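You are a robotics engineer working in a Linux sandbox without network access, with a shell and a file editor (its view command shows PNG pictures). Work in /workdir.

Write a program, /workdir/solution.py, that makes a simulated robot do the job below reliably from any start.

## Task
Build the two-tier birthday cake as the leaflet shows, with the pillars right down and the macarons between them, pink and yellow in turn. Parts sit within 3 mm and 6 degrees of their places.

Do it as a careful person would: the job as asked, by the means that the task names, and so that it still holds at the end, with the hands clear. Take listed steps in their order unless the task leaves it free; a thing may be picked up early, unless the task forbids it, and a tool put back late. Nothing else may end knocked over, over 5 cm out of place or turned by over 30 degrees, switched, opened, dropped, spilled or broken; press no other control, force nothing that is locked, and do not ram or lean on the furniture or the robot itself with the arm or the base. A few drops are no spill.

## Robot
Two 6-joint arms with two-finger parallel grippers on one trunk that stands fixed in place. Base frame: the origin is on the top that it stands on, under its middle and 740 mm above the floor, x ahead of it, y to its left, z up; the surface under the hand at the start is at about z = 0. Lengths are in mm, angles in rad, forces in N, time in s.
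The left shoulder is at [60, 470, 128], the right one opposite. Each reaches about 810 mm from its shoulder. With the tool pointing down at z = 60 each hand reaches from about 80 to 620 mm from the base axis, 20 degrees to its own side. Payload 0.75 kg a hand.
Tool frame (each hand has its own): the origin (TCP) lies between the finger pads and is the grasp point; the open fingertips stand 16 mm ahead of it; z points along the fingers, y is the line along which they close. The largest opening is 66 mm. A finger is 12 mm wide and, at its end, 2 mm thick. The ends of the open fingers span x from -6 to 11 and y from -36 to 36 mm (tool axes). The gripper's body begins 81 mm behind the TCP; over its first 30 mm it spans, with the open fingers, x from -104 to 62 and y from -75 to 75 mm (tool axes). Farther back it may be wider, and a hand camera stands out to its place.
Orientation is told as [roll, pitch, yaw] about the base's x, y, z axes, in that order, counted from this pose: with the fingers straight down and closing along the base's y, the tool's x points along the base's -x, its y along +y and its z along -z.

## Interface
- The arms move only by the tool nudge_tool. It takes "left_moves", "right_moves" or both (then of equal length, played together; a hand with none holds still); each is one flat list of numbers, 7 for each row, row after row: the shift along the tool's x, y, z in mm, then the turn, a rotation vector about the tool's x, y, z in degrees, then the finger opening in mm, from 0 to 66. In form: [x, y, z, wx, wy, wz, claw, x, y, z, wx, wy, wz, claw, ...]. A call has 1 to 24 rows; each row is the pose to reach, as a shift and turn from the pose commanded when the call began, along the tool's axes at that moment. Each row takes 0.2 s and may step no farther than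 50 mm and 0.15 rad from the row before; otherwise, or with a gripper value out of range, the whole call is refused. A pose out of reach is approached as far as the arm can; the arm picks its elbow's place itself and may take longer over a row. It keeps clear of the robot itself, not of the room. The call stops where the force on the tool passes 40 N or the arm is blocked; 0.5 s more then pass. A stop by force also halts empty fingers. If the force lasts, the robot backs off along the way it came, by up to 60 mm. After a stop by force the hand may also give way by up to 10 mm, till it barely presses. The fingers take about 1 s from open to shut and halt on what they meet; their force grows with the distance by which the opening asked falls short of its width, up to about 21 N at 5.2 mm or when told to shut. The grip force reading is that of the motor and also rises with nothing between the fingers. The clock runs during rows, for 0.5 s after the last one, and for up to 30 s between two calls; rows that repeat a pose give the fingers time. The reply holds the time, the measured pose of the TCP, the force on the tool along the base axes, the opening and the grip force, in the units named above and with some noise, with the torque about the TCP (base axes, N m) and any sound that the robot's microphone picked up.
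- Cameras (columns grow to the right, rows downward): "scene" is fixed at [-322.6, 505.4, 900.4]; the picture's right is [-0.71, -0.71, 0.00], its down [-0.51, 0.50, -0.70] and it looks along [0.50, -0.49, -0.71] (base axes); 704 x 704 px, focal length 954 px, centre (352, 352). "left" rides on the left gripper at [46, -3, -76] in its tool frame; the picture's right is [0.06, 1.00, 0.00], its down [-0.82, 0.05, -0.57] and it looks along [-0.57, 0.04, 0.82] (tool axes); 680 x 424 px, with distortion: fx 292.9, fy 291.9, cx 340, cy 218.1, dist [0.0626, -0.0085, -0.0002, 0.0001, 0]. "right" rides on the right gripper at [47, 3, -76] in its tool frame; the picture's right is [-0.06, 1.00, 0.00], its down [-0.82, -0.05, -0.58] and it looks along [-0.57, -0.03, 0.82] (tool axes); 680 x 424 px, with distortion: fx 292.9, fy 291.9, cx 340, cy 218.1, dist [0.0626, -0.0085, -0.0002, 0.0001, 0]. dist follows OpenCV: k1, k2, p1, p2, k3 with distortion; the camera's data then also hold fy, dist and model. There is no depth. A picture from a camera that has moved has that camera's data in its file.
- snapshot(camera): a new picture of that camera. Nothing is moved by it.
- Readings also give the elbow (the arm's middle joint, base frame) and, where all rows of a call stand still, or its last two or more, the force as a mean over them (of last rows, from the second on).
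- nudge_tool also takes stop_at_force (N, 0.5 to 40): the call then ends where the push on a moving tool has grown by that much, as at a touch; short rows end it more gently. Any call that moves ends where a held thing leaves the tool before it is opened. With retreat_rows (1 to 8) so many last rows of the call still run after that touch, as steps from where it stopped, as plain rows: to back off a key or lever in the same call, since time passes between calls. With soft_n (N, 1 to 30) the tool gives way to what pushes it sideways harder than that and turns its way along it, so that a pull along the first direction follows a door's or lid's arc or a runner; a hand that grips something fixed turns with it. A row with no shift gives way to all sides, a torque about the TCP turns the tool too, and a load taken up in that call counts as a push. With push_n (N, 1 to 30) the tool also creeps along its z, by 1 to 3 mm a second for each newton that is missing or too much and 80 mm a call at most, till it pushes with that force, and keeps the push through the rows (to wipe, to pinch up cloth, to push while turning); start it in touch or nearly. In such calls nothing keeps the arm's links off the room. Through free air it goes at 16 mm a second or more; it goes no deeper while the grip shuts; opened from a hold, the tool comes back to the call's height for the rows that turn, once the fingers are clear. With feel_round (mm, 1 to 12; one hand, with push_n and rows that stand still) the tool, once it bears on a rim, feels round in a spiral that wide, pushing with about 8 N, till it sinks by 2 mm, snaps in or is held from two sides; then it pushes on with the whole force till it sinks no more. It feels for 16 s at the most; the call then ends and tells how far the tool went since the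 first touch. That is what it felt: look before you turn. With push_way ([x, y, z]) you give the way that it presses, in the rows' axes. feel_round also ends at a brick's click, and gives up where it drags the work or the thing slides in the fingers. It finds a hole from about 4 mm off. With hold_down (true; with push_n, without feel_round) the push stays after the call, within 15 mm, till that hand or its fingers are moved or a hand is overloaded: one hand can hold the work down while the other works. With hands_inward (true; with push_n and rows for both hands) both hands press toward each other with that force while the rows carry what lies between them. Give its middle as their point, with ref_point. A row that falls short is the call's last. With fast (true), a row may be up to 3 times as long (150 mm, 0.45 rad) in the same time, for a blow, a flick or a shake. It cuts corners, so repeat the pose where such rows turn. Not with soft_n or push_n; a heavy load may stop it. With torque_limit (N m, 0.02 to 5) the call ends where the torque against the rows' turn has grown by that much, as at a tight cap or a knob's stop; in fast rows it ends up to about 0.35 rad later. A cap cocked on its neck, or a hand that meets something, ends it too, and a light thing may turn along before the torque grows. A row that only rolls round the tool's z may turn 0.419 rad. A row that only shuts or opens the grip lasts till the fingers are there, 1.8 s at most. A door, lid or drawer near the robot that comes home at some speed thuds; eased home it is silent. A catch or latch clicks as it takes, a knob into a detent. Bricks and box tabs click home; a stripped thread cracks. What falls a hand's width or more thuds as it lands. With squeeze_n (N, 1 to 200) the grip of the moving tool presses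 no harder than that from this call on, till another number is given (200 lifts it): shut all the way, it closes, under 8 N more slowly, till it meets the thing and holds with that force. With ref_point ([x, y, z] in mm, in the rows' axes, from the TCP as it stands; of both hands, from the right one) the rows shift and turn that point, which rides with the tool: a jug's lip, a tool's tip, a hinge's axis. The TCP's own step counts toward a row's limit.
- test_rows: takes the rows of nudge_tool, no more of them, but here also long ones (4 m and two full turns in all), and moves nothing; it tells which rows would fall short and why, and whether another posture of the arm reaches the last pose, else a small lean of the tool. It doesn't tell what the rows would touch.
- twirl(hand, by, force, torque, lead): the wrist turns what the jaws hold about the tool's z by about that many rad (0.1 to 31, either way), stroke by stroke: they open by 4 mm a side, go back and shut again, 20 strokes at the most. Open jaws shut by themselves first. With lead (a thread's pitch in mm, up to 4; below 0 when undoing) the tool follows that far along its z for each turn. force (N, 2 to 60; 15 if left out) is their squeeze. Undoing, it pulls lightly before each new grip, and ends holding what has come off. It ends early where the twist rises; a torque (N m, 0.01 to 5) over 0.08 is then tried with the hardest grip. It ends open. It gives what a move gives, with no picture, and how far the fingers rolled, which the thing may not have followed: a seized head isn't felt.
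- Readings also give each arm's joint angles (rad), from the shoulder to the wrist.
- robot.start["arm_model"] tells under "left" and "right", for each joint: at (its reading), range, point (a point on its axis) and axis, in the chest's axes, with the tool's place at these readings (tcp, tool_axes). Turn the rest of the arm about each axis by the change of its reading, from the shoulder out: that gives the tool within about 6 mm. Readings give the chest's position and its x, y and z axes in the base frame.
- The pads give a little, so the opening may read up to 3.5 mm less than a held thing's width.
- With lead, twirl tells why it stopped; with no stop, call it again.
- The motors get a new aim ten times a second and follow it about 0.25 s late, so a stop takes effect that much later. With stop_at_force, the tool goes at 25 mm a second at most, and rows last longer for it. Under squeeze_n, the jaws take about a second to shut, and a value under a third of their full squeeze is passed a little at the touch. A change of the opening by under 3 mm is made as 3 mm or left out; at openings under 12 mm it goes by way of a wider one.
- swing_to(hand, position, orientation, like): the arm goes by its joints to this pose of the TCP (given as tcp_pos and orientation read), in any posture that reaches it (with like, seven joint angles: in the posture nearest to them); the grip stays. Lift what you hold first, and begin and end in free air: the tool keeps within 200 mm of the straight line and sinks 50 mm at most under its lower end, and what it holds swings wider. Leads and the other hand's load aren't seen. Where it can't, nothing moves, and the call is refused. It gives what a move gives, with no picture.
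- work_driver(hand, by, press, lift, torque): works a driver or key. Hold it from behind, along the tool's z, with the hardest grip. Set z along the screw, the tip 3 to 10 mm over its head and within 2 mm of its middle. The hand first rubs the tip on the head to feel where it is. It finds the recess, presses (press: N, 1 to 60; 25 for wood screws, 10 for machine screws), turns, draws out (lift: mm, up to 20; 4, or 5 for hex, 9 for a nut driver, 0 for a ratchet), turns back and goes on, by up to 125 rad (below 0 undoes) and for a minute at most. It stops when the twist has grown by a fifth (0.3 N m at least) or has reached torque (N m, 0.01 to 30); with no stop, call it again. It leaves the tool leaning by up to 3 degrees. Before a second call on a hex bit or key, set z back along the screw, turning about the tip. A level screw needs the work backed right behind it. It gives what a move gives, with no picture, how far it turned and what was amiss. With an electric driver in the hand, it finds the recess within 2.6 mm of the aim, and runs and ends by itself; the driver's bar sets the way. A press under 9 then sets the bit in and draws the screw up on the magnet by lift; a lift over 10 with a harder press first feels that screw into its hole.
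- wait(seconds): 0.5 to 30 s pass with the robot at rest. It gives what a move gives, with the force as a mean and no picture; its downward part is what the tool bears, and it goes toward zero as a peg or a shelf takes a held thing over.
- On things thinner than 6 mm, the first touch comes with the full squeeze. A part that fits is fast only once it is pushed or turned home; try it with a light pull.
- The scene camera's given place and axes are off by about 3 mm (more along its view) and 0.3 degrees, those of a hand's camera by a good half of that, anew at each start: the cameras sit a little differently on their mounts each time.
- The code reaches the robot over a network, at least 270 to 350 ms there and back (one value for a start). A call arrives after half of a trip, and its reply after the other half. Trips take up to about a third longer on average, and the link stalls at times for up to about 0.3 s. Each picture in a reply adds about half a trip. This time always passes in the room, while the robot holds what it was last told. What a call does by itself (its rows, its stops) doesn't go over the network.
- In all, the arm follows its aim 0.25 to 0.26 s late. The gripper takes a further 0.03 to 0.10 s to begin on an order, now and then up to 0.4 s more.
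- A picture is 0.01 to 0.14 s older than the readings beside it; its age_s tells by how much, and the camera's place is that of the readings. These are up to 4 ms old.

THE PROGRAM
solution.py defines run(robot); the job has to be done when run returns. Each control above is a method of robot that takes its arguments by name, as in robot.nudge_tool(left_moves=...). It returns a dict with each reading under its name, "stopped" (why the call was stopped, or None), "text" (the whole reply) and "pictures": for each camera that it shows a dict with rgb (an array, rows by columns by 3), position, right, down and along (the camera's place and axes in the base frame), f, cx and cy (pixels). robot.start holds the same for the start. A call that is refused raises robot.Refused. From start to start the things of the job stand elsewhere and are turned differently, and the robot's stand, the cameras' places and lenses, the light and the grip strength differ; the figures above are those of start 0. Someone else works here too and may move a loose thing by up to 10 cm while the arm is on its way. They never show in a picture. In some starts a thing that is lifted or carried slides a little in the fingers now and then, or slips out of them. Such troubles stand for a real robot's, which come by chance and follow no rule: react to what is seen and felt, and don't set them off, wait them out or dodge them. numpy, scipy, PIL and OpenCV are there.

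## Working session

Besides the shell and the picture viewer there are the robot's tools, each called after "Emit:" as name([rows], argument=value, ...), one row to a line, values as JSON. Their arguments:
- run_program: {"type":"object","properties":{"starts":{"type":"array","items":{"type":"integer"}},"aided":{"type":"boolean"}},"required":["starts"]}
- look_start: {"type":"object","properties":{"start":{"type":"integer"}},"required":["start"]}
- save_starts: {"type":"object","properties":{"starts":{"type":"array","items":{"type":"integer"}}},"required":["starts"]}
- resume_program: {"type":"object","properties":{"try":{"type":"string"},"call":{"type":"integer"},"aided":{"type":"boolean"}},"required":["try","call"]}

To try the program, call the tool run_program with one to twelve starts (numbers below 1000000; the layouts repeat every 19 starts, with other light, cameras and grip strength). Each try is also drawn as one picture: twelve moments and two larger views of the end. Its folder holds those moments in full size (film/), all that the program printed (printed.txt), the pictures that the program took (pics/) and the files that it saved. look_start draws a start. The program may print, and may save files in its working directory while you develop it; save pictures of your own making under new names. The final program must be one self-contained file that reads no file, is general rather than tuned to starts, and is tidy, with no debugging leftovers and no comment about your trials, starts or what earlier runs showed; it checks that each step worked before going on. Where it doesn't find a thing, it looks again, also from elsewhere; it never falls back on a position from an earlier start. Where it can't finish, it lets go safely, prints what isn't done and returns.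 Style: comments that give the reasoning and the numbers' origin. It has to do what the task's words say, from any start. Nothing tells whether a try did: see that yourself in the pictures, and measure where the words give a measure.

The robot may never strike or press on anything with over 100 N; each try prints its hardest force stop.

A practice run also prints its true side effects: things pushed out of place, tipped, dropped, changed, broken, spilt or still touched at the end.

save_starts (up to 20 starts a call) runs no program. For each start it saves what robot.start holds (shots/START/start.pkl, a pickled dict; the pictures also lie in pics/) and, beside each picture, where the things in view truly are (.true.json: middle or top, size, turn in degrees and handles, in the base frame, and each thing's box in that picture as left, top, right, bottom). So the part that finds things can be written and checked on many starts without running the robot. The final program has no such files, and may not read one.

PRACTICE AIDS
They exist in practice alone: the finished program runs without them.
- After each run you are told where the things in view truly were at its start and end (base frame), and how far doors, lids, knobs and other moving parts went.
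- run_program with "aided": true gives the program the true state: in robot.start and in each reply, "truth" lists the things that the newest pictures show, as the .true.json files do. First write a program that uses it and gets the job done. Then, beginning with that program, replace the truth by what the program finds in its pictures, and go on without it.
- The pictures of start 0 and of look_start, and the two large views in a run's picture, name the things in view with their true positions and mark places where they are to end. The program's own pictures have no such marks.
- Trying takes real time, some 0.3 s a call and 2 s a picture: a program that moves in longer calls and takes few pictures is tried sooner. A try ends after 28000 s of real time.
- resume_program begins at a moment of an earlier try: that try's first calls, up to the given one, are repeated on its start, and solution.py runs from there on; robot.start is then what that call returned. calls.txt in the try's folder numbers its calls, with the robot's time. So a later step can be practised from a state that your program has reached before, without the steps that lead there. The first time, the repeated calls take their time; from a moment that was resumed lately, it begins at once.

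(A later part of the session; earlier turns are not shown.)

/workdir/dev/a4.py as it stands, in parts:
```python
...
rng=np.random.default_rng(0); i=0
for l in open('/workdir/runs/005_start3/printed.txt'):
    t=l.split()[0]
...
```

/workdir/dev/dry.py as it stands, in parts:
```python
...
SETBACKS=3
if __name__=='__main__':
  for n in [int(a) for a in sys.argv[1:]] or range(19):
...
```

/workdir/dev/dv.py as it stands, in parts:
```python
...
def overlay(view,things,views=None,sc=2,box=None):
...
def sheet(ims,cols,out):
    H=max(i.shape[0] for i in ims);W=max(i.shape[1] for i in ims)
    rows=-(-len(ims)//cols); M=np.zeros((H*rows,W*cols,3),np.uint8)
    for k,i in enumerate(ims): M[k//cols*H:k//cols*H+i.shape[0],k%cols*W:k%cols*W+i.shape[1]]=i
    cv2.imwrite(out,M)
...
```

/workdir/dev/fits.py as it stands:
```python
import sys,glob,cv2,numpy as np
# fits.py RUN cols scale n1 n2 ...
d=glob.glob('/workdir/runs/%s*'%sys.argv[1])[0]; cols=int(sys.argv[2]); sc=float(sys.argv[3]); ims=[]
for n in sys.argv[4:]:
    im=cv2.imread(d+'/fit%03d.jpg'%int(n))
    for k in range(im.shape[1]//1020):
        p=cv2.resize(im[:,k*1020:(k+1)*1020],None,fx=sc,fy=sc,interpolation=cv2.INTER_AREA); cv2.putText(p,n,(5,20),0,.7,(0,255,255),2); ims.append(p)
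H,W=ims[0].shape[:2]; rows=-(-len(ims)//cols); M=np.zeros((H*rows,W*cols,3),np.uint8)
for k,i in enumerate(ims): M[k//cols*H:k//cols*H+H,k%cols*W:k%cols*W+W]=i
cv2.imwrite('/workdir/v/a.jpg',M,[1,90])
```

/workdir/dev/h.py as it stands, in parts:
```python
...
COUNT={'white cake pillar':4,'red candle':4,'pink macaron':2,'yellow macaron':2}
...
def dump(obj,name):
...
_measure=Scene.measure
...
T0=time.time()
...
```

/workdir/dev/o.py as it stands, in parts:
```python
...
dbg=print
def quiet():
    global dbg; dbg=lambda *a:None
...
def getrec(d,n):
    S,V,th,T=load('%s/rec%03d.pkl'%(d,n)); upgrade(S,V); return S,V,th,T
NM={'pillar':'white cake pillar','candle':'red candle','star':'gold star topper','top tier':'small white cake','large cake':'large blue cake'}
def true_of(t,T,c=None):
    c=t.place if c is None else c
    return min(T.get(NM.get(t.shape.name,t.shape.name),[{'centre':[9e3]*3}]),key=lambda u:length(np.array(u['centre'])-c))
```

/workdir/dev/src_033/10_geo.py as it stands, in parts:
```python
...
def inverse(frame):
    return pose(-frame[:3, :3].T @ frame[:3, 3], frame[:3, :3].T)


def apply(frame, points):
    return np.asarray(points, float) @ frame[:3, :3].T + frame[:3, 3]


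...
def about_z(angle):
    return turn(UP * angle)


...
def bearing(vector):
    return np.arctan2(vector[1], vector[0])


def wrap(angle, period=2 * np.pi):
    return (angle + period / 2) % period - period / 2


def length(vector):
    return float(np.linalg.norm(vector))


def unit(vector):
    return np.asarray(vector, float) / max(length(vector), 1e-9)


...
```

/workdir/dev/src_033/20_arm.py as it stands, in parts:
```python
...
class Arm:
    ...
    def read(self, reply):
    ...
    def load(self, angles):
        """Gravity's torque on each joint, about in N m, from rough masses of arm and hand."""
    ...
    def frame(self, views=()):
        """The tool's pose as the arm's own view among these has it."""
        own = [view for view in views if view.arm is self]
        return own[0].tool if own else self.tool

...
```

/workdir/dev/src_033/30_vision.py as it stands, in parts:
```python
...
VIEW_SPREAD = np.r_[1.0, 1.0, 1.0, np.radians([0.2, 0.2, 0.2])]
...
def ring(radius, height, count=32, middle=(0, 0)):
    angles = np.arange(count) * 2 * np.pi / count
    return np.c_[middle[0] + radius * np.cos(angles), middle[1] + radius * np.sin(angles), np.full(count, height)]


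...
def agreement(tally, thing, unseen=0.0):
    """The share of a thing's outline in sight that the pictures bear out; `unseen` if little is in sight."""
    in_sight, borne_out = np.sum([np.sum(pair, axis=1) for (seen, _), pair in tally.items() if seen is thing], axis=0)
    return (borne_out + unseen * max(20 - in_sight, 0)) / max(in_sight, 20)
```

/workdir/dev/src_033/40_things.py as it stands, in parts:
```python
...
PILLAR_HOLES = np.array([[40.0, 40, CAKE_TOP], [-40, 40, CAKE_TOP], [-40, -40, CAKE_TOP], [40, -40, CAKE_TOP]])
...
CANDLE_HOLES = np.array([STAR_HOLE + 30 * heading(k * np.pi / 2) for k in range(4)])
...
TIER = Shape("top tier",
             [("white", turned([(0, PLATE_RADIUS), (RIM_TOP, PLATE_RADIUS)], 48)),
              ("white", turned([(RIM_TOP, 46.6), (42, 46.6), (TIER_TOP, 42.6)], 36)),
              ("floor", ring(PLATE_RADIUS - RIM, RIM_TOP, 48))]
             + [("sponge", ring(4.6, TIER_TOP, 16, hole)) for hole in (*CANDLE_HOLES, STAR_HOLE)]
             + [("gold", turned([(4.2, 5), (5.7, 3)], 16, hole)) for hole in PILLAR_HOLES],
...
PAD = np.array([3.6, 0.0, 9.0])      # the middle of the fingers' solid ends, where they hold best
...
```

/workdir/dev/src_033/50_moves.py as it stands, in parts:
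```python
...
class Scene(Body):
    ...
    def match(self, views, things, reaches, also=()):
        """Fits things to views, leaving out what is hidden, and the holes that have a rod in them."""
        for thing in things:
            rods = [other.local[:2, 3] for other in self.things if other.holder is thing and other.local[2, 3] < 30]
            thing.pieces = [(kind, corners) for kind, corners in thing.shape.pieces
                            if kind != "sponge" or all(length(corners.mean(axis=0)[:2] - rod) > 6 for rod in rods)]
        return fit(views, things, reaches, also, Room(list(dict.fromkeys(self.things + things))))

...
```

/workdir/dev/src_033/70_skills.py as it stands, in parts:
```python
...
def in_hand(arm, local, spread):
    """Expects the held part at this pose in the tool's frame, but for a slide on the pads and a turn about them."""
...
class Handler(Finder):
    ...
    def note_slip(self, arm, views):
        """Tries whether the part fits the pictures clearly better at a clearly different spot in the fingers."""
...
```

```bash
cd /workdir; cat > /tmp/a.py <<'E'
exec(open('/workdir/dev/o.py').read())
S,V,th,T=getrec('runs/033_start45',24)
v=V[0]; t=th[0]
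ims=[overlay(v,[t],sc=6,box=(300,20,400,170))]
ta=S.match(V,th,(12,7,4,2)); print(agreement(ta,t))
ims.append(overlay(v,[t],sc=6,box=(300,20,400,170)))
sheet(ims,2,'v/a.jpg')
for y in (60,90,120):
    print(y)
    for x in range(322,362,1): print(x,v.rgb[y,x].round(), 'hue %.2f'%np.log((v.rgb[y,x,0]+6)/(v.rgb[y,x,2]+6)),end=' | ')
    print()
E
python3 /tmp/a.py
```

```text
0.1746031746031746
60
322 [132. 106.  68.] hue 0.62 | 323 [131. 105.  68.] hue 0.61 | 324 [129. 104.  67.] hue 0.62 | 325 [125. 100.  64.] hue 0.63 | 326 [122.  97.  61.] hue 0.64 | 327 [119.  97.  61.] hue 0.63 | 328 [116.  94.  59.] hue 0.63 | 329 [112.  90.  57.] hue 0.63 | 330 [109.  86.  54.] hue 0.65 | 331 [108.  85.  53.] hue 0.65 | 332 [118.  96.  66.] hue 0.54 | 333 [136. 117.  91.] hue 0.38 | 334 [135. 117.  92.] hue 0.36 | 335 [133. 115.  91.] hue 0.35 | 336 [135. 119.  97.] hue 0.32 | 337 [140. 125. 105.] hue 0.28 | 338 [146. 132. 112.] hue 0.25 | 339 [152. 139. 118.] hue 0.24 | 340 [157. 145. 123.] hue 0.23 | 341 [161. 149. 128.] hue 0.22 | 342 [166. 154. 134.] hue 0.21 | 343 [174. 161. 144.] hue 0.18 | 344 [182. 171. 154.] hue 0.16 | 345 [191. 181. 164.] hue 0.15 | 346 [199. 190. 173.] hue 0.13 | 347 [208. 199. 184.] hue 0.12 | 348 [215. 207. 191.] hue 0.11 | 349 [224. 216. 198.] hue 0.12 | 350 [229. 219. 200.] hue 0.13 | 351 [213. 198. 172.] hue 0.21 | 352 [179. 156. 119.] hue 0.39 | 353 [167. 142. 100.] hue 0.50 | 354 [170. 144. 101.] hue 0.50 | 355 [175. 149. 105.] hue 0.49 | 356 [179. 153. 107.] hue 0.49 | 357 [184. 157. 110.] hue 0.49 | 358 [187. 161. 112.] hue 0.49 | 359 [190. 164. 115.] hue 0.48 | 360 [193. 165. 117.] hue 0.48 | 361 [194. 167. 117.] hue 0.49 | 
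90
322 [172. 140.  89.] hue 0.63 | 323 [171. 138.  88.] hue 0.63 | 324 [171. 138.  88.] hue 0.63 | 325 [170. 138.  89.] hue 0.62 | 326 [168. 137.  91.] hue 0.58 | 327 [166. 141. 101.] hue 0.47 | 328 [162. 145. 116.] hue 0.32 | 329 [154. 141. 119.] hue 0.24 | 330 [149. 139. 121.] hue 0.20 | 331 [148. 137. 121.] hue 0.19 | 332 [147. 136. 119.] hue 0.20 | 333 [150. 140. 124.] hue 0.18 | 334 [158. 150. 134.] hue 0.16 | 335 [166. 160. 144.] hue 0.14 | 336 [171. 166. 150.] hue 0.13 | 337 [171. 166. 150.] hue 0.12 | 338 [170. 164. 149.] hue 0.13 | 339 [170. 164. 149.] hue 0.13 | 340 [178. 173. 159.] hue 0.11 | 341 [191. 187. 174.] hue 0.09 | 342 [202. 199. 188.] hue 0.07 | 343 [208. 205. 196.] hue 0.06 | 344 [208. 205. 195.] hue 0.06 | 345 [208. 205. 194.] hue 0.07 | 346 [209. 206. 196.] hue 0.06 | 347 [216. 214. 203.] hue 0.06 | 348 [226. 224. 214.] hue 0.05 | 349 [234. 232. 222.] hue 0.05 | 350 [237. 233. 223.] hue 0.06 | 351 [235. 230. 220.] hue 0.06 | 352 [239. 235. 224.] hue 0.06 | 353 [244. 239. 223.] hue 0.09 | 354 [229. 216. 190.] hue 0.18 | 355 [201. 177. 137.] hue 0.36 | 356 [195. 168. 121.] hue 0.46 | 357 [198. 170. 119.] hue 0.49 | 358 [199. 170. 119.] hue 0.50 | 359 [200. 171. 121.] hue 0.48 | 360 [203. 174. 123.] hue 0.48 | 361 [204. 176. 125.] hue 0.47 | 
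120
322 [181. 147.  93.] hue 0.63 | 323 [178. 146.  93.] hue 0.62 | 324 [174. 145.  97.] hue 0.56 | 325 [167. 144. 105.] hue 0.45 | 326 [156. 139. 110.] hue 0.33 | 327 [147. 135. 113.] hue 0.25 | 328 [148. 138. 121.] hue 0.19 | 329 [149. 141. 126.] hue 0.16 | 330 [147. 139. 124.] hue 0.16 | 331 [149. 140. 125.] hue 0.17 | 332 [158. 151. 138.] hue 0.13 | 333 [169. 165. 152.] hue 0.10 | 334 [178. 175. 163.] hue 0.09 | 335 [181. 177. 165.] hue 0.09 | 336 [181. 176. 166.] hue 0.08 | 337 [181. 177. 166.] hue 0.08 | 338 [183. 180. 168.] hue 0.08 | 339 [192. 188. 177.] hue 0.08 | 340 [201. 198. 189.] hue 0.06 | 341 [210. 208. 200.] hue 0.05 | 342 [215. 214. 207.] hue 0.04 | 343 [214. 213. 205.] hue 0.04 | 344 [212. 211. 202.] hue 0.04 | 345 [214. 212. 204.] hue 0.04 | 346 [219. 219. 210.] hue 0.04 | 347 [229. 228. 220.] hue 0.04 | 348 [238. 237. 230.] hue 0.03 | 349 [242. 241. 234.] hue 0.03 | 350 [242. 241. 233.] hue 0.04 | 351 [244. 243. 234.] hue 0.04 | 352 [249. 247. 235.] hue 0.05 | 353 [245. 238. 219.] hue 0.11 | 354 [216. 199. 164.] hue 0.26 | 355 [204. 181. 135.] hue 0.40 | 356 [206. 180. 130.] hue 0.44 | 357 [207. 180. 130.] hue 0.45 | 358 [207. 178. 128.] hue 0.46 | 359 [206. 177. 126.] hue 0.47 | 360 [205. 176. 124.] hue 0.48 | 361 [204. 175. 122.] hue 0.49 | 
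```

View /workdir/v/a.jpg

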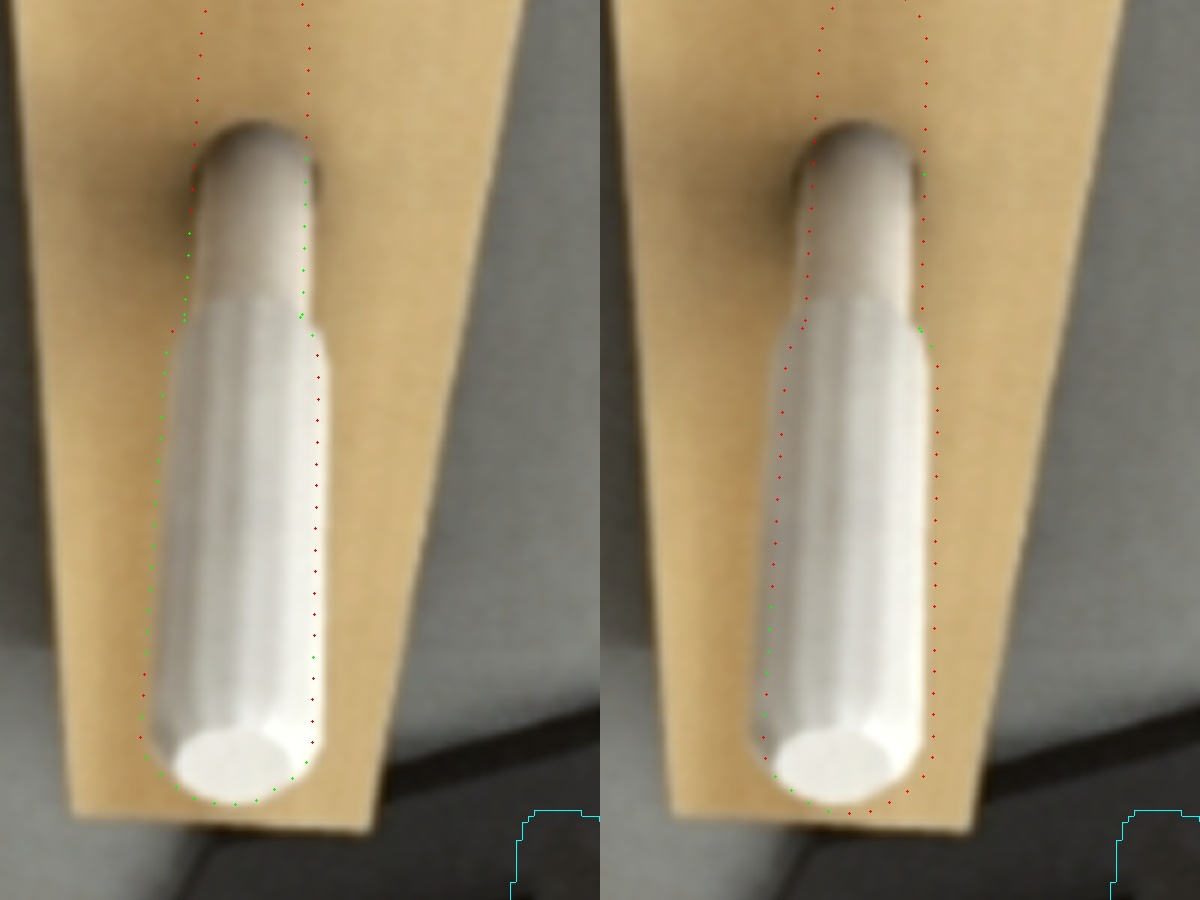

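```bash
cd /workdir; for s in 39 44 50 51 54; do echo "== $s"; grep -v "~~MOVED" runs/033_start$s/dbg.txt | grep -B4 "SETBACK" | cut -c1-170; done
```

```text
== 39
      gauge rec043.pkl 
      hyp  0.64
      fit042 yellow macaron 0.22 large cake 0.43 pillar 0.90 pillar 0.91 pillar 0.00 pillar 0.61
      slip [-0.24 -6.24 -1.52] [-1.01  0.03  0.06] gap 35.0
!!! SETBACK the yellow macaron is not to be seen in the fingers call 215 t 450.8
--
   choice -0.8 
PICK star left h57/75s call 378 791.2
      close rec077.pkl
      fit076 star 0.39
!!! SETBACK the star is not where it was call 384 t 818.9
--
   choice -0.7 
PICK star left h57/75s call 408 871.5
      close rec078.pkl
      fit077 star 0.41
!!! SETBACK the star is not where it was call 412 t 896.7
--
   choice -0.6 
PICK star left h57/75s call 436 950.4
      close rec079.pkl
      fit078 star 0.41
!!! SETBACK the star is not where it was call 440 t 975.0
== 44
   choice 8.9 
PICK pillar left h78/30 call 129 279.2
      close rec019.pkl
      fit018 pillar 0.15
!!! SETBACK the pillar is not where it was call 135 t 298.2
--
   choice 8.9 
PICK pillar left h78/30 call 160 357.3
      close rec020.pkl
      fit019 pillar 0.17
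!!! SETBACK the pillar is not where it was call 165 t 376.3
--
   choice 8.9 
PICK pillar left h78/30 call 190 432.5
      close rec021.pkl
      fit020 pillar 0.15
!!! SETBACK the pillar is not where it was call 195 t 450.9
--
   choice 8.9 
PICK pillar left h78/30 call 219 504.7
      close rec022.pkl
      fit021 pillar 0.11
!!! SETBACK the pillar is not where it was call 224 t 524.4
== 50
      gauge rec037.pkl 
      hyp SLIPPED 0.84
      fit036 pink macaron 0.27 large cake 0.58 pillar 0.87 pillar 0.85 pillar 0.93 pillar 0.00
      slip [-8.04 -3.38 -2.99] [  1.51 -10.9   -0.5 ] gap 34.7
!!! SETBACK the pink macaron is not to be seen in the fingers call 195 t 396.6
== 51
      fit061 pink macaron 0.77
   ~~TEXT 279 right hand out of reach, approached as far as the arm can: row 3 (row 3: the arm would meet the robot's body; short by 4.0 mm and 0.0 rad)
   ~~TEXT 280 right hand out of reach, approached as far as the arm can: row 1 (row 1: the arm would meet the robot's body; short by 4.0 mm and 0.0 rad)
   around [-0.61 -1.84 -3.62] TRUE [181.0, -407.0, 11.0] tilt 0 yaw -93.0 est-true [ 6.9 -0.6 -0.5]
!!! SETBACK the fingers do not get around the pink macaron call 285 t 535.9
--
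      close rec065.pkl
      fit064 pink macaron 0.84
   ~~TEXT 316 right hand out of reach, approached as far as the arm can: row 2 (row 2: the arm would meet the robot's body; short by 6.0 mm and 0.0 rad)
   around [  1.07  -1.79 -13.13] TRUE [181.0, -407.0, 11.0] tilt 0 yaw -93.0 est-true [ 6.7 -0.5 -0.5]
!!! SETBACK the fingers do not get around the pink macaron call 322 t 614.4
--
      fit066 pink macaron 0.89
      close rec068.pkl
      fit067 pink macaron 0.81
   around [-0.18 -1.03 -3.49] TRUE [181.0, -407.0, 11.0] tilt 0 yaw -93.0 est-true [ 6.9 -0.4 -0.5]
!!! SETBACK the fingers do not get around the pink macaron call 359 t 688.7
--
      hyp SLIPPED 0.52
      fit080 top tier 0.59
      slip [-3.44 -2.42 -0.83] [-10.33   0.01  -2.19] gap 13.6
   held droop 10.6 squash 0.156 TRUE [381.0, -315.0, 97.0] tilt 9 yaw -99.0 est-true [ 4.1 -0.4  2.2]
!!! SETBACK the top tier hung too far down call 462 t 890.5
== 54
   choice 9.1 
PICK pillar right h78/30s call 258 477.1
      close rec054.pkl
      fit053 pillar 0.22
!!! SETBACK the pillar is not where it was call 263 t 489.4
```

```bash
cd /workdir; grep -v "~~MOVED" runs/033_start54/dbg.txt | grep -B48 "SETBACK" | cut -c1-210; python3 dev/fits.py 033_start39 2 0.6 40 41 42 76 77
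```

```text
      fit042 yellow macaron 0.88 large cake 0.61 pillar 0.88 pillar 0.85 pillar 0.95 pillar 0.93
      slip [ 0.1 -0.4 -0.8] [ 0.   -0.48  0.06] gap 35.0
   miss [ 1.67 18.04  0.65] agree 0.88 0.61 TRUE [311.0, -15.0, 98.0] tilt 1 yaw 154.0 est-true [2.8 0.9 0.5]
      gauge rec044.pkl 
      hyp  0.91
      fit043 yellow macaron 0.84 large cake 0.56 pillar 0.83 pillar 0.69 pillar 0.82 pillar 0.87
      slip [ 0.26 -0.39 -0.89] [-0.17 -0.31 -0.01] gap 35.0
   miss [1.01 1.06 0.31] agree 0.84 0.56 TRUE [311.0, -14.0, 81.0] tilt 1 yaw 154.0 est-true [2.4 1.2 0.6]
      gauge rec045.pkl 
      hyp  0.96
      fit044 yellow macaron 0.84 large cake 0.55 pillar 0.86 pillar 0.72 pillar 0.91 pillar 0.83
      slip [ 0.25 -0.41 -0.88] [-0.14 -0.2   0.02] gap 35.0
   miss [0.36 2.08 0.18] agree 0.84 0.55 TRUE [310.0, -14.0, 82.0] tilt 0 yaw 154.0 est-true [2.3 0.8 0.6]
      check rec046.pkl
      fit045 large cake 0.65 yellow macaron 0.96
   seated yellow macaron [72.46  1.25 70.55] [2.42 0.48 0.  ] squash 0.000 agree 0.96 0.65 TRUE [310.0, -14.0, 81.0] tilt 0 yaw 155.0 est-true [3.  1.9 0. ]
=== STEP 6 call 232 t 432.9 real 538 cpu 74
   choice 9.2 
PICK yellow macaron right h14/15 call 232 432.9
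      close rec047.pkl
      fit046 yellow macaron 0.96
      close rec048.pkl
      fit047 yellow macaron 0.99
      close rec049.pkl
      fit048 yellow macaron 0.93
   around [-0.09  0.52 -0.43] TRUE [119.0, -219.0, 11.0] tilt 0 yaw -90.0 est-true [ 5.4  1.8 -0.5]
      gauge rec050.pkl 
      hyp  0.86
      fit049 yellow macaron 0.90
      slip [ 0.31  0.26 -0.6 ] [-0.13  0.26 -0.04] gap 35.0
      gauge rec051.pkl 
      hyp  0.99
      fit050 yellow macaron 0.89 large cake 0.71 pillar 0.88 pillar 0.45 pillar 0.79 pillar 0.86
      slip [ 0.37  0.28 -0.93] [ 0.26  0.24 -0.06] gap 35.0
   miss [ 2.38 15.46  0.42] agree 0.89 0.71 TRUE [168.0, 8.0, 95.0] tilt 1 yaw 127.0 est-true [ 2.  -0.6  1. ]
      gauge rec052.pkl 
      hyp  0.96
      fit051 yellow macaron 0.91 large cake 0.70 pillar 0.85 pillar 0.33 pillar 0.79 pillar 0.84
      slip [ 0.29  0.23 -0.91] [ 0.09  0.27 -0.07] gap 35.0
   miss [0.43 1.1  0.07] agree 0.91 0.70 TRUE [169.0, 6.0, 82.0] tilt 1 yaw 127.0 est-true [ 2.1 -0.8 -0.4]
      check rec053.pkl
      fit052 large cake 0.70 yellow macaron 0.92
   seated yellow macaron [-72.62   0.62  70.08] [ 0.71 -0.59  0.  ] squash 0.000 agree 0.92 0.70 TRUE [168.0, 7.0, 81.0] tilt 0 yaw 127.0 est-true [ 2.7 -0.9 -0.4]
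=== STEP 1 call 258 t 477.1 real 587 cpu 78
   choice 9.1 
PICK pillar right h78/30s call 258 477.1
      close rec054.pkl
      fit053 pillar 0.22
!!! SETBACK the pillar is not where it was call 263 t 489.4
```

View /workdir/v/a.jpg

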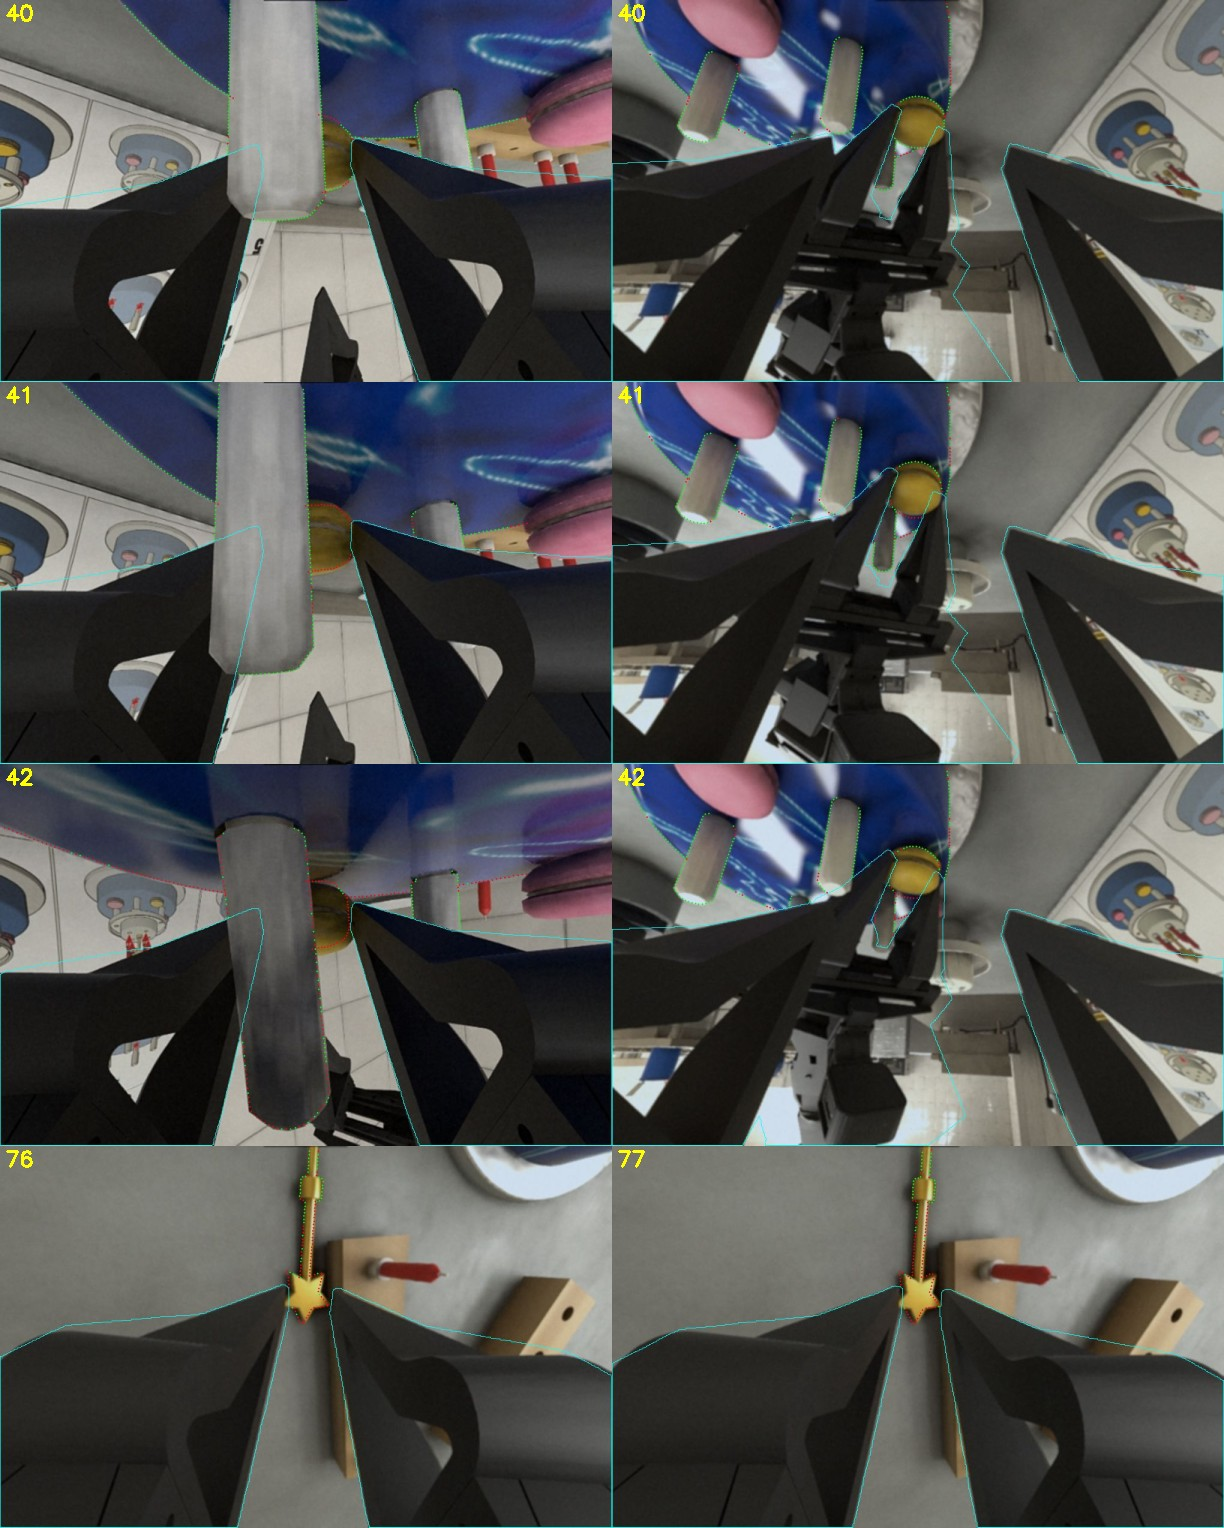

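```bash
cd /workdir; cat > /tmp/a.py <<'E'
exec(open('/workdir/dev/o.py').read())
S,V,th,T=getrec('runs/033_start39',77)
v=V[0]; t=th[0]; print(T['gold star topper'], t.frame())
ims=[overlay(v,[t],sc=5,box=(290,0,400,210))]
ta=S.match(V,th,(12,7,4,2)); print(agreement(ta,t), t.error.value, v.error.value)
ims.append(overlay(v,[t],sc=5,box=(290,0,400,210)))
sheet(ims,2,'v/a.jpg')
E
python3 /tmp/a.py
```

```text
[{'name': 'gold star topper', 'centre': [440.0, 256.0, 6.0], 'size': [40.0, 14.0, 116.0], 'yaw': -166.0, 'tilt': 92, 'foot_top_z': [-3.0, 16.0]}] [[  0.97   0.01  -0.26 457.14]
 [  0.26  -0.03   0.97 207.01]
 [ -0.    -1.    -0.04   8.  ]
 [  0.     0.     0.     1.  ]]
0.3937007874015748 [-1.09 -0.02  0.68 -0.    0.02  0.    0.  ] [ 0.17 -0.02 -0.31  0.    0.   -0.  ]
```

View /workdir/v/a.jpg

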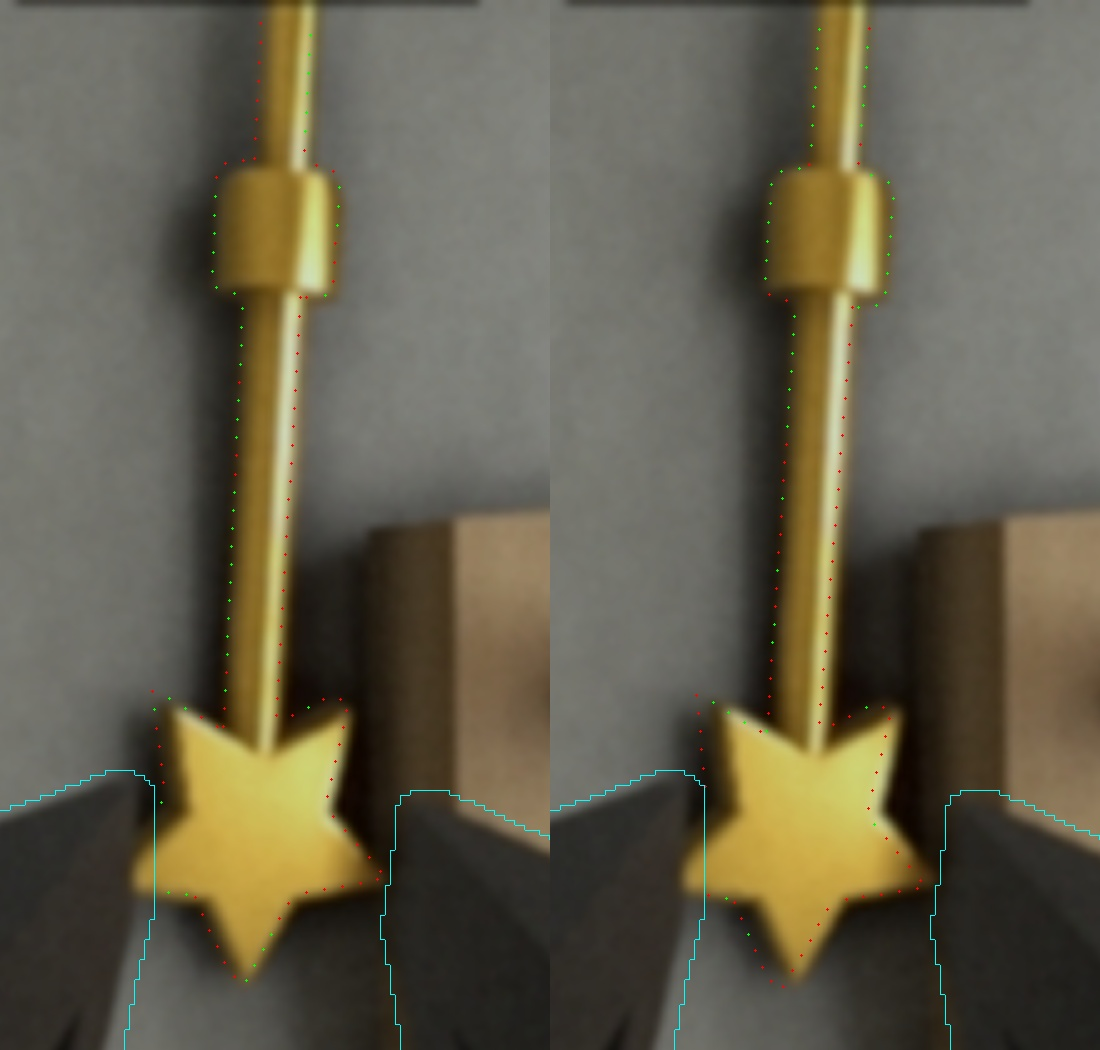

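```bash
cd /workdir; ls runs/033_start47 | grep -v "^p0\|^fit\|^rec\|^st" ; ls runs | tail -30; cat > dev/bench.py <<'E'
"""bench.py TAG [stride] : replays recorded fits with the current source"""
import sys,re,glob,multiprocessing as mp
exec(open('/workdir/dev/o.py').read()); quiet(); cv2.setNumThreads(1)
RUNS=os.environ.get('RUNS','033').split()
def jobs():
    J=[]
    for r in RUNS:
        for d in sorted(glob.glob('/workdir/runs/%s_*'%r)):
            for k,n in re.findall(r'(close|gauge|check) rec(\d+)',open(d+'/dbg.txt').read()): J.append((d,k,int(n)))
    return J
def centre(t): return apply(t.frame(),[0,0,{'top tier':19,'large cake':35}.get(t.shape.name,getattr(t.shape,'long',0)/2)])
def replay(d,k,n):
    S,V,th,T=getrec(d,n); out=dict(d=d[-11:],k=k,n=n,name=(th[0] if k!='check' else th[1]).shape.name if len(th)>1 or k!='check' else '-',views=len(V))
    t=th[0] if k!='check' else th[-1]
    if k=='gauge':
        arm=V[0].arm; was=arm.hold[0]; S.note_slip(arm,V if t.shape is TIER else V[:1]); out['slipped']=arm.hold[0] is not was
        in_hand(arm,*arm.hold)
    ta=_measure(S,V,th)
    out['agree']=agreement(ta,t); out['others']=[agreement(ta,u,np.nan) for u in th if u is not t]
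    out['err']=max(np.abs(v.error.value/VIEW_SPREAD).max() for v in V)
    if k=='gauge': out['dy']=(apply(t.local,apply(inverse(was),PAD))-PAD)[1]
    if len(th)>1:
        b=th[1] if k=='gauge' else th[0]
        tb=true_of(b,T,centre(b)); tt=true_of(t,T,centre(t))
        if 'yaw' in tb and 'yaw' in tt:
            dy=np.radians(wrap(tb['yaw']-np.degrees(bearing(b.frame()[:3,0])),90))
            out['rel']=(about_z(dy)@(centre(t)-centre(b))-(np.array(tt['centre'])-tb['centre']))
    return out,S,V,th
def one(j):
    try: return replay(*j)[0]
    except Exception: traceback.print_exc()
def report(R):
    for k in ('close','gauge','check'):
        for nm in ('pillar','macaron','top tier','star','candle'):
            r=[o for o in R if o['k']==k and nm in o['name']]
            if not r: continue
            a=np.array([o['agree'] for o in r]); rel=np.array([length(o['rel'][:2]) for o in r if 'rel' in o] or [0]); ot=np.array([x for o in r for x in o['others'] if x==x] or [1])
            print('%-6s%-9s n%4d agree mean %.3f p5 %.2f min %.2f <.5:%2d | others %.3f <.5:%2d | rel med %.2f p95 %.2f max %.1f | viewerr p95 %.1f max %.1f slipped %d dy>1.5 %d'%(k,nm,len(r),a.mean(),np.percentile(a,5),a.min(),(a<.5).sum(),ot.mean(),(ot<.5).sum(),np.median(rel),np.percentile(rel,95),rel.max(),np.percentile([o['err'] for o in r],95),max(o['err'] for o in r),sum(o.get('slipped',0) for o in r),sum(abs(o.get('dy',0))>1.5 for o in r)))
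if __name__=='__main__':
    J=jobs(); J=[j for j in J if len(sys.argv)<3 or j[1] in sys.argv[2]]
    t0=time.time()
    with mp.Pool(2) as p: R=[o for o in p.map(one,J,8) if o]
    pickle.dump(R,open('/tmp/b_%s.pkl'%sys.argv[1],'wb')); report(R); print('%.0f s'%(time.time()-t0))
E
export OMP_NUM_THREADS=1 OPENBLAS_NUM_THREADS=1; python3 dev/bench.py base
```

```text
calls.txt
dbg.txt
film
film.png
pics
printed.txt
solution.py
030_start29
030_start30
030_start33
030_start34
030_start36
030_start37
031_start0
031_start1
031_start14
031_start17
031_start2
031_start3
031_start4
031_start5
032_start0
032_start17
032_start2
032_start3
032_start4
032_start5
033_start39
033_start44
033_start45
033_start47
033_start48
033_start50
033_start51
033_start52
033_start54
033_start56
close pillar    n 120 agree mean 0.804 p5 0.17 min 0.11 <.5:10 | others 1.000 <.5: 0 | rel med 0.00 p95 0.00 max 0.0 | viewerr p95 0.9 max 1.7 slipped 0 dy>1.5 0
close macaron   n 117 agree mean 0.925 p5 0.78 min 0.69 <.5: 0 | others 1.000 <.5: 0 | rel med 0.00 p95 0.00 max 0.0 | viewerr p95 0.5 max 0.9 slipped 0 dy>1.5 0
close top tier  n  16 agree mean 0.873 p5 0.85 min 0.85 <.5: 0 | others 1.000 <.5: 0 | rel med 0.00 p95 0.00 max 0.0 | viewerr p95 1.9 max 2.2 slipped 0 dy>1.5 0
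close star      n  24 agree mean 0.682 p5 0.41 min 0.39 <.5: 3 | others 1.000 <.5: 0 | rel med 0.00 p95 0.00 max 0.0 | viewerr p95 1.2 max 1.3 slipped 0 dy>1.5 0
close candle    n  75 agree mean 0.790 p5 0.64 min 0.58 <.5: 0 | others 1.000 <.5: 0 | rel med 0.00 p95 0.00 max 0.0 | viewerr p95 1.4 max 2.1 slipped 0 dy>1.5 0
gauge pillar    n 126 agree mean 0.761 p5 0.62 min 0.50 <.5: 1 | others 1.000 <.5: 0 | rel med 0.82 p95 1.89 max 2.1 | viewerr p95 1.6 max 1.9 slipped 0 dy>1.5 0
gauge macaron   n 122 agree mean 0.837 p5 0.58 min 0.22 <.5: 6 | others 1.000 <.5: 0 | rel med 1.21 p95 2.77 max 11.3 | viewerr p95 1.8 max 2.6 slipped 5 dy>1.5 2
gauge top tier  n  32 agree mean 0.785 p5 0.69 min 0.59 <.5: 0 | others 1.000 <.5: 0 | rel med 1.38 p95 2.48 max 3.2 | viewerr p95 3.1 max 3.7 slipped 6 dy>1.5 1
gauge star      n  24 agree mean 0.806 p5 0.65 min 0.62 <.5: 0 | others 1.000 <.5: 0 | rel med 1.16 p95 3.10 max 3.8 | viewerr p95 1.8 max 2.4 slipped 0 dy>1.5 0
gauge candle    n  83 agree mean 0.775 p5 0.69 min 0.66 <.5: 0 | others 1.000 <.5: 0 | rel med 0.80 p95 2.04 max 2.2 | viewerr p95 1.7 max 2.1 slipped 0 dy>1.5 0
check pillar    n  45 agree mean 0.934 p5 0.86 min 0.81 <.5: 0 | others 1.000 <.5: 0 | rel med 0.77 p95 1.25 max 1.6 | viewerr p95 1.7 max 1.8 slipped 0 dy>1.5 0
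check macaron   n  36 agree mean 0.956 p5 0.89 min 0.89 <.5: 0 | others 1.000 <.5: 0 | rel med 0.98 p95 1.59 max 2.0 | viewerr p95 1.7 max 2.4 slipped 0 dy>1.5 0
check top tier  n   7 agree mean 0.833 p5 0.73 min 0.72 <.5: 0 | others 1.000 <.5: 0 | rel med 0.86 p95 1.34 max 1.5 | viewerr p95 1.7 max 1.9 slipped 0 dy>1.5 0
check star      n  13 agree mean 0.834 p5 0.75 min 0.73 <.5: 0 | others 1.000 <.5: 0 | rel med 0.66 p95 1.65 max 2.2 | viewerr p95 1.9 max 2.1 slipped 0 dy>1.5 0
check candle    n  25 agree mean 0.845 p5 0.80 min 0.76 <.5: 0 | others 1.000 <.5: 0 | rel med 0.49 p95 1.16 max 1.2 | viewerr p95 1.8 max 3.4 slipped 0 dy>1.5 0
106 s
```

```bash
cd /workdir; cat > dev/verdict.py <<'E'
"""verdict.py RUN : end places from the last truth seen in the records of aided runs"""
import sys
exec(open('/workdir/dev/o.py').read()); quiet()
def last_truth(d):
    out={}
    for f in sorted(glob.glob(d+'/rec*.pkl'))[::-1][:45]:
        T=load(f)[3]
        for k,v in T.items():
            n=COUNT.get(k,1)
            if len(v)==n and k not in out: out[k]=v
        if all(k in out for k in COUNT): break
    return out
def judge(T):
    c=T['large blue cake'][0]; C=np.array(c['centre'][:2],float)
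    P=np.array([p['centre'] for p in T['white cake pillar']],float)
    yaw=np.radians(wrap(c['yaw'],90)); R=about_z(yaw)[:2,:2]
    s=''
    def off(p,O,Rm,targets):
        l=Rm.T@(np.array(p[:2])-O); t=min(targets,key=lambda t:length(l-t[:2])); return l-t[:2],t
    s+='pil '+' '.join('%.1f/%d'%(length(off(p,C,R,PILLAR_HOLES)[0]),p[2]-67) for p in P)
    for col in ('pink','yellow'):
        for m in T.get(col+' macaron',[]):
            e,t=off(m['centre'],C,R,ring(72,0,4)); u=unit(t[:2]); s+=' | %s r%+.1f t%+.1f'%(col[0],e@u,e@[-u[1],u[0]])
    t=T['small white cake'][0]; O=np.array(t['centre'][:2],float); s+=' | tier %.1f z%d yaw%d'%(length(O-C),t['centre'][2],wrap(t['yaw']-c['yaw'],90))
    st=T['gold star topper'][0]; s+=' | star %.1f z%d yaw%d tilt%d'%(length(st['centre'][:2]-O),st['centre'][2],wrap(st['yaw']-c['yaw']-90,180),st['tilt'])
    s+=' | can '+' '.join('%.1f/%d/%d'%(length(off(p['centre'],O,R,CANDLE_HOLES)[0]),p['centre'][2],p['tilt']) for p in T.get('red candle',[]))
    return s
if __name__=='__main__':
    for d in sorted(glob.glob('/workdir/runs/%s_*'%sys.argv[1])):
        try: print(d[-7:],open(d+'/printed.txt').read().strip().split('\n')[-1][:8],judge(last_truth(d)))
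        except Exception as e: print(d[-7:],'-',repr(e))
E
python3 dev/verdict.py 033; sed -i "s/agreement(ta,u,np.nan) for u in th if u is not t\]/agreement(ta,u) for u in th if u is not t and agreement(ta,u,1)==agreement(ta,u)]/" dev/bench.py
```

```text
start39 Not done pil 0.7/0 0.7/0 0.7/0 0.7/0 | p r-1.9 t-0.6 | p r-0.9 t-1.5 | y r-0.9 t-0.5 | y r+0.1 t-0.5 | tier 1.0 z141 yaw0 | star 241.7 z6 yaw16 tilt92 | can 324.0/45/0 288.6/45/0 223.4/45/0 195.5/45/0
start44 Not done pil 0.7/0 270.9/-8 226.0/-8 0.7/0 | p r+134.5 t+85.8 | p r+338.7 t-89.9 | y r+127.1 t-77.1 | y r+219.9 t-212.9 | tier 257.8 z69 yaw-10 | star 487.9 z6 yaw-9 tilt92 | can 561.3/45/0 522.1/45/0 445.3/45/0 407.7/45/0
start45 Not done pil 0.7/0 1.3/0 172.3/-8 0.3/0 | p r+116.3 t-84.1 | p r+341.8 t+46.0 | y r+147.8 t-17.7 | y r+212.1 t-77.4 | tier 252.1 z69 yaw24 | star 561.0 z6 yaw7 tilt92 | can 561.1/45/0 521.1/45/0 441.1/45/0 401.2/45/0
start47 The cake pil 0.7/0 0.6/0 0.7/0 0.7/0 | p r+0.1 t+0.5 | p r+0.0 t-0.5 | y r-0.9 t+0.5 | y r-1.0 t-0.5 | tier 1.0 z141 yaw0 | star 1.0 z202 yaw-89 tilt0 | can 1.0/184/0 0.1/185/0 1.4/185/0 1.0/184/0
start48 The cake pil 0.0/0 1.0/0 1.0/0 1.4/0 | p r-1.0 t+0.0 | p r+1.0 t+1.0 | y r-0.0 t+0.0 | y r-1.0 t+0.0 | tier 1.0 z141 yaw0 | star 0.0 z204 yaw1 tilt0 | can 1.0/186/0 0.0/186/0 1.0/186/0 1.0/186/0
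start50 The cake pil 2.1/0 1.3/0 1.0/0 0.4/0 | p r-0.0 t+1.3 | p r-1.0 t+0.2 | y r-0.0 t+1.3 | y r+2.0 t+0.3 | tier 1.4 z141 yaw0 | star 1.4 z203 yaw-89 tilt0 | can 0.5/186/0 1.1/186/0 0.5/186/0 0.5/186/0
start51 Not done pil 0.6/0 0.7/0 0.7/0 0.7/0 | p r-2.0 t-0.4 | p r+1.1 t+0.5 | y r-0.9 t+0.5 | y r-1.0 t-1.5 | tier 290.9 z97 yaw-11 | star 602.2 z6 yaw-46 tilt92 | can 583.5/45/0 543.9/45/0 464.8/45/0 424.5/45/0
start52 The cake pil 0.5/0 0.5/0 0.5/0 0.5/0 | p r-0.7 t+0.2 | p r+0.2 t+0.3 | y r-1.7 t+0.1 | y r-1.6 t-1.9 | tier 1.0 z141 yaw0 | star 1.0 z203 yaw88 tilt0 | can 0.6/186/0 0.4/186/0 0.4/186/0 1.4/186/0
start54 The cake pil 1.1/0 0.8/0 0.8/0 0.8/0 | p r-1.1 t+0.1 | p r-0.3 t+1.2 | y r-0.2 t+0.2 | y r-0.3 t+1.2 | tier 1.0 z141 yaw1 | star 1.4 z204 yaw-87 tilt0 | can 0.8/186/0 0.8/186/0 0.5/186/0 0.7/186/0
start56 The cake pil 1.4/0 0.5/0 0.8/0 0.5/0 | p r+0.3 t+0.7 | p r-1.8 t-1.1 | y r-0.8 t-1.2 | y r-0.7 t+0.8 | tier 1.0 z141 yaw0 | star 1.0 z204 yaw88 tilt0 | can 0.4/186/0 0.4/186/0 0.6/186/0 0.4/186/0
```

```bash
cd /workdir; cat > /tmp/a.py <<'E'
import sys; sys.argv=['','']
exec(open('/workdir/dev/verdict.py').read().split("if __name__")[0])
for d in sorted(glob.glob('/workdir/runs/033_*')):
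    T=last_truth(d); T0=load(d+'/rec001.pkl')[3]
    print(d[-7:],'cake',T['large blue cake'][0]['yaw'],'tier0',T0['small white cake'][0]['yaw'],'tier',T['small white cake'][0]['yaw'],'star',T['gold star topper'][0]['yaw'],T['gold star topper'][0]['size'], T['large blue cake'][0]['size'])
E
python3 /tmp/a.py; python3 -c "
import cv2; im=cv2.imread('runs/033_start52/film.png'); print(im.shape)"
```

```text
start39 cake -92.0 tier0 -102.0 tier -92.0 star -166.0 [40.0, 14.0, 116.0] [236.0, 236.0, 70.0]
start44 cake -86.0 tier0 -96.0 tier -96.0 star -5.0 [40.0, 14.0, 116.0] [236.0, 236.0, 70.0]
start45 cake -94.0 tier0 -70.0 tier -70.0 star -177.0 [40.0, 14.0, 116.0] [236.0, 236.0, 70.0]
start47 cake -88.0 tier0 -127.0 tier -88.0 star 93.0 [40.0, 14.0, 116.0] [236.0, 236.0, 70.0]
start48 cake -180.0 tier0 -98.0 tier -90.0 star 91.0 [40.0, 14.0, 116.0] [236.0, 236.0, 70.0]
start50 cake -91.0 tier0 -89.0 tier -91.0 star 90.0 [40.0, 14.0, 116.0] [236.0, 236.0, 70.0]
start51 cake -88.0 tier0 -97.0 tier -99.0 star 136.0 [40.0, 14.0, 116.0] [236.0, 236.0, 70.0]
start52 cake -95.0 tier0 -114.0 tier -95.0 star 83.0 [40.0, 14.0, 116.0] [236.0, 236.0, 70.0]
start54 cake -99.0 tier0 -109.0 tier -98.0 star 84.0 [40.0, 14.0, 116.0] [236.0, 236.0, 70.0]
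start56 cake -85.0 tier0 -93.0 tier -85.0 star 93.0 [40.0, 14.0, 116.0] [236.0, 236.0, 70.0]
(1000, 1280, 3)
```

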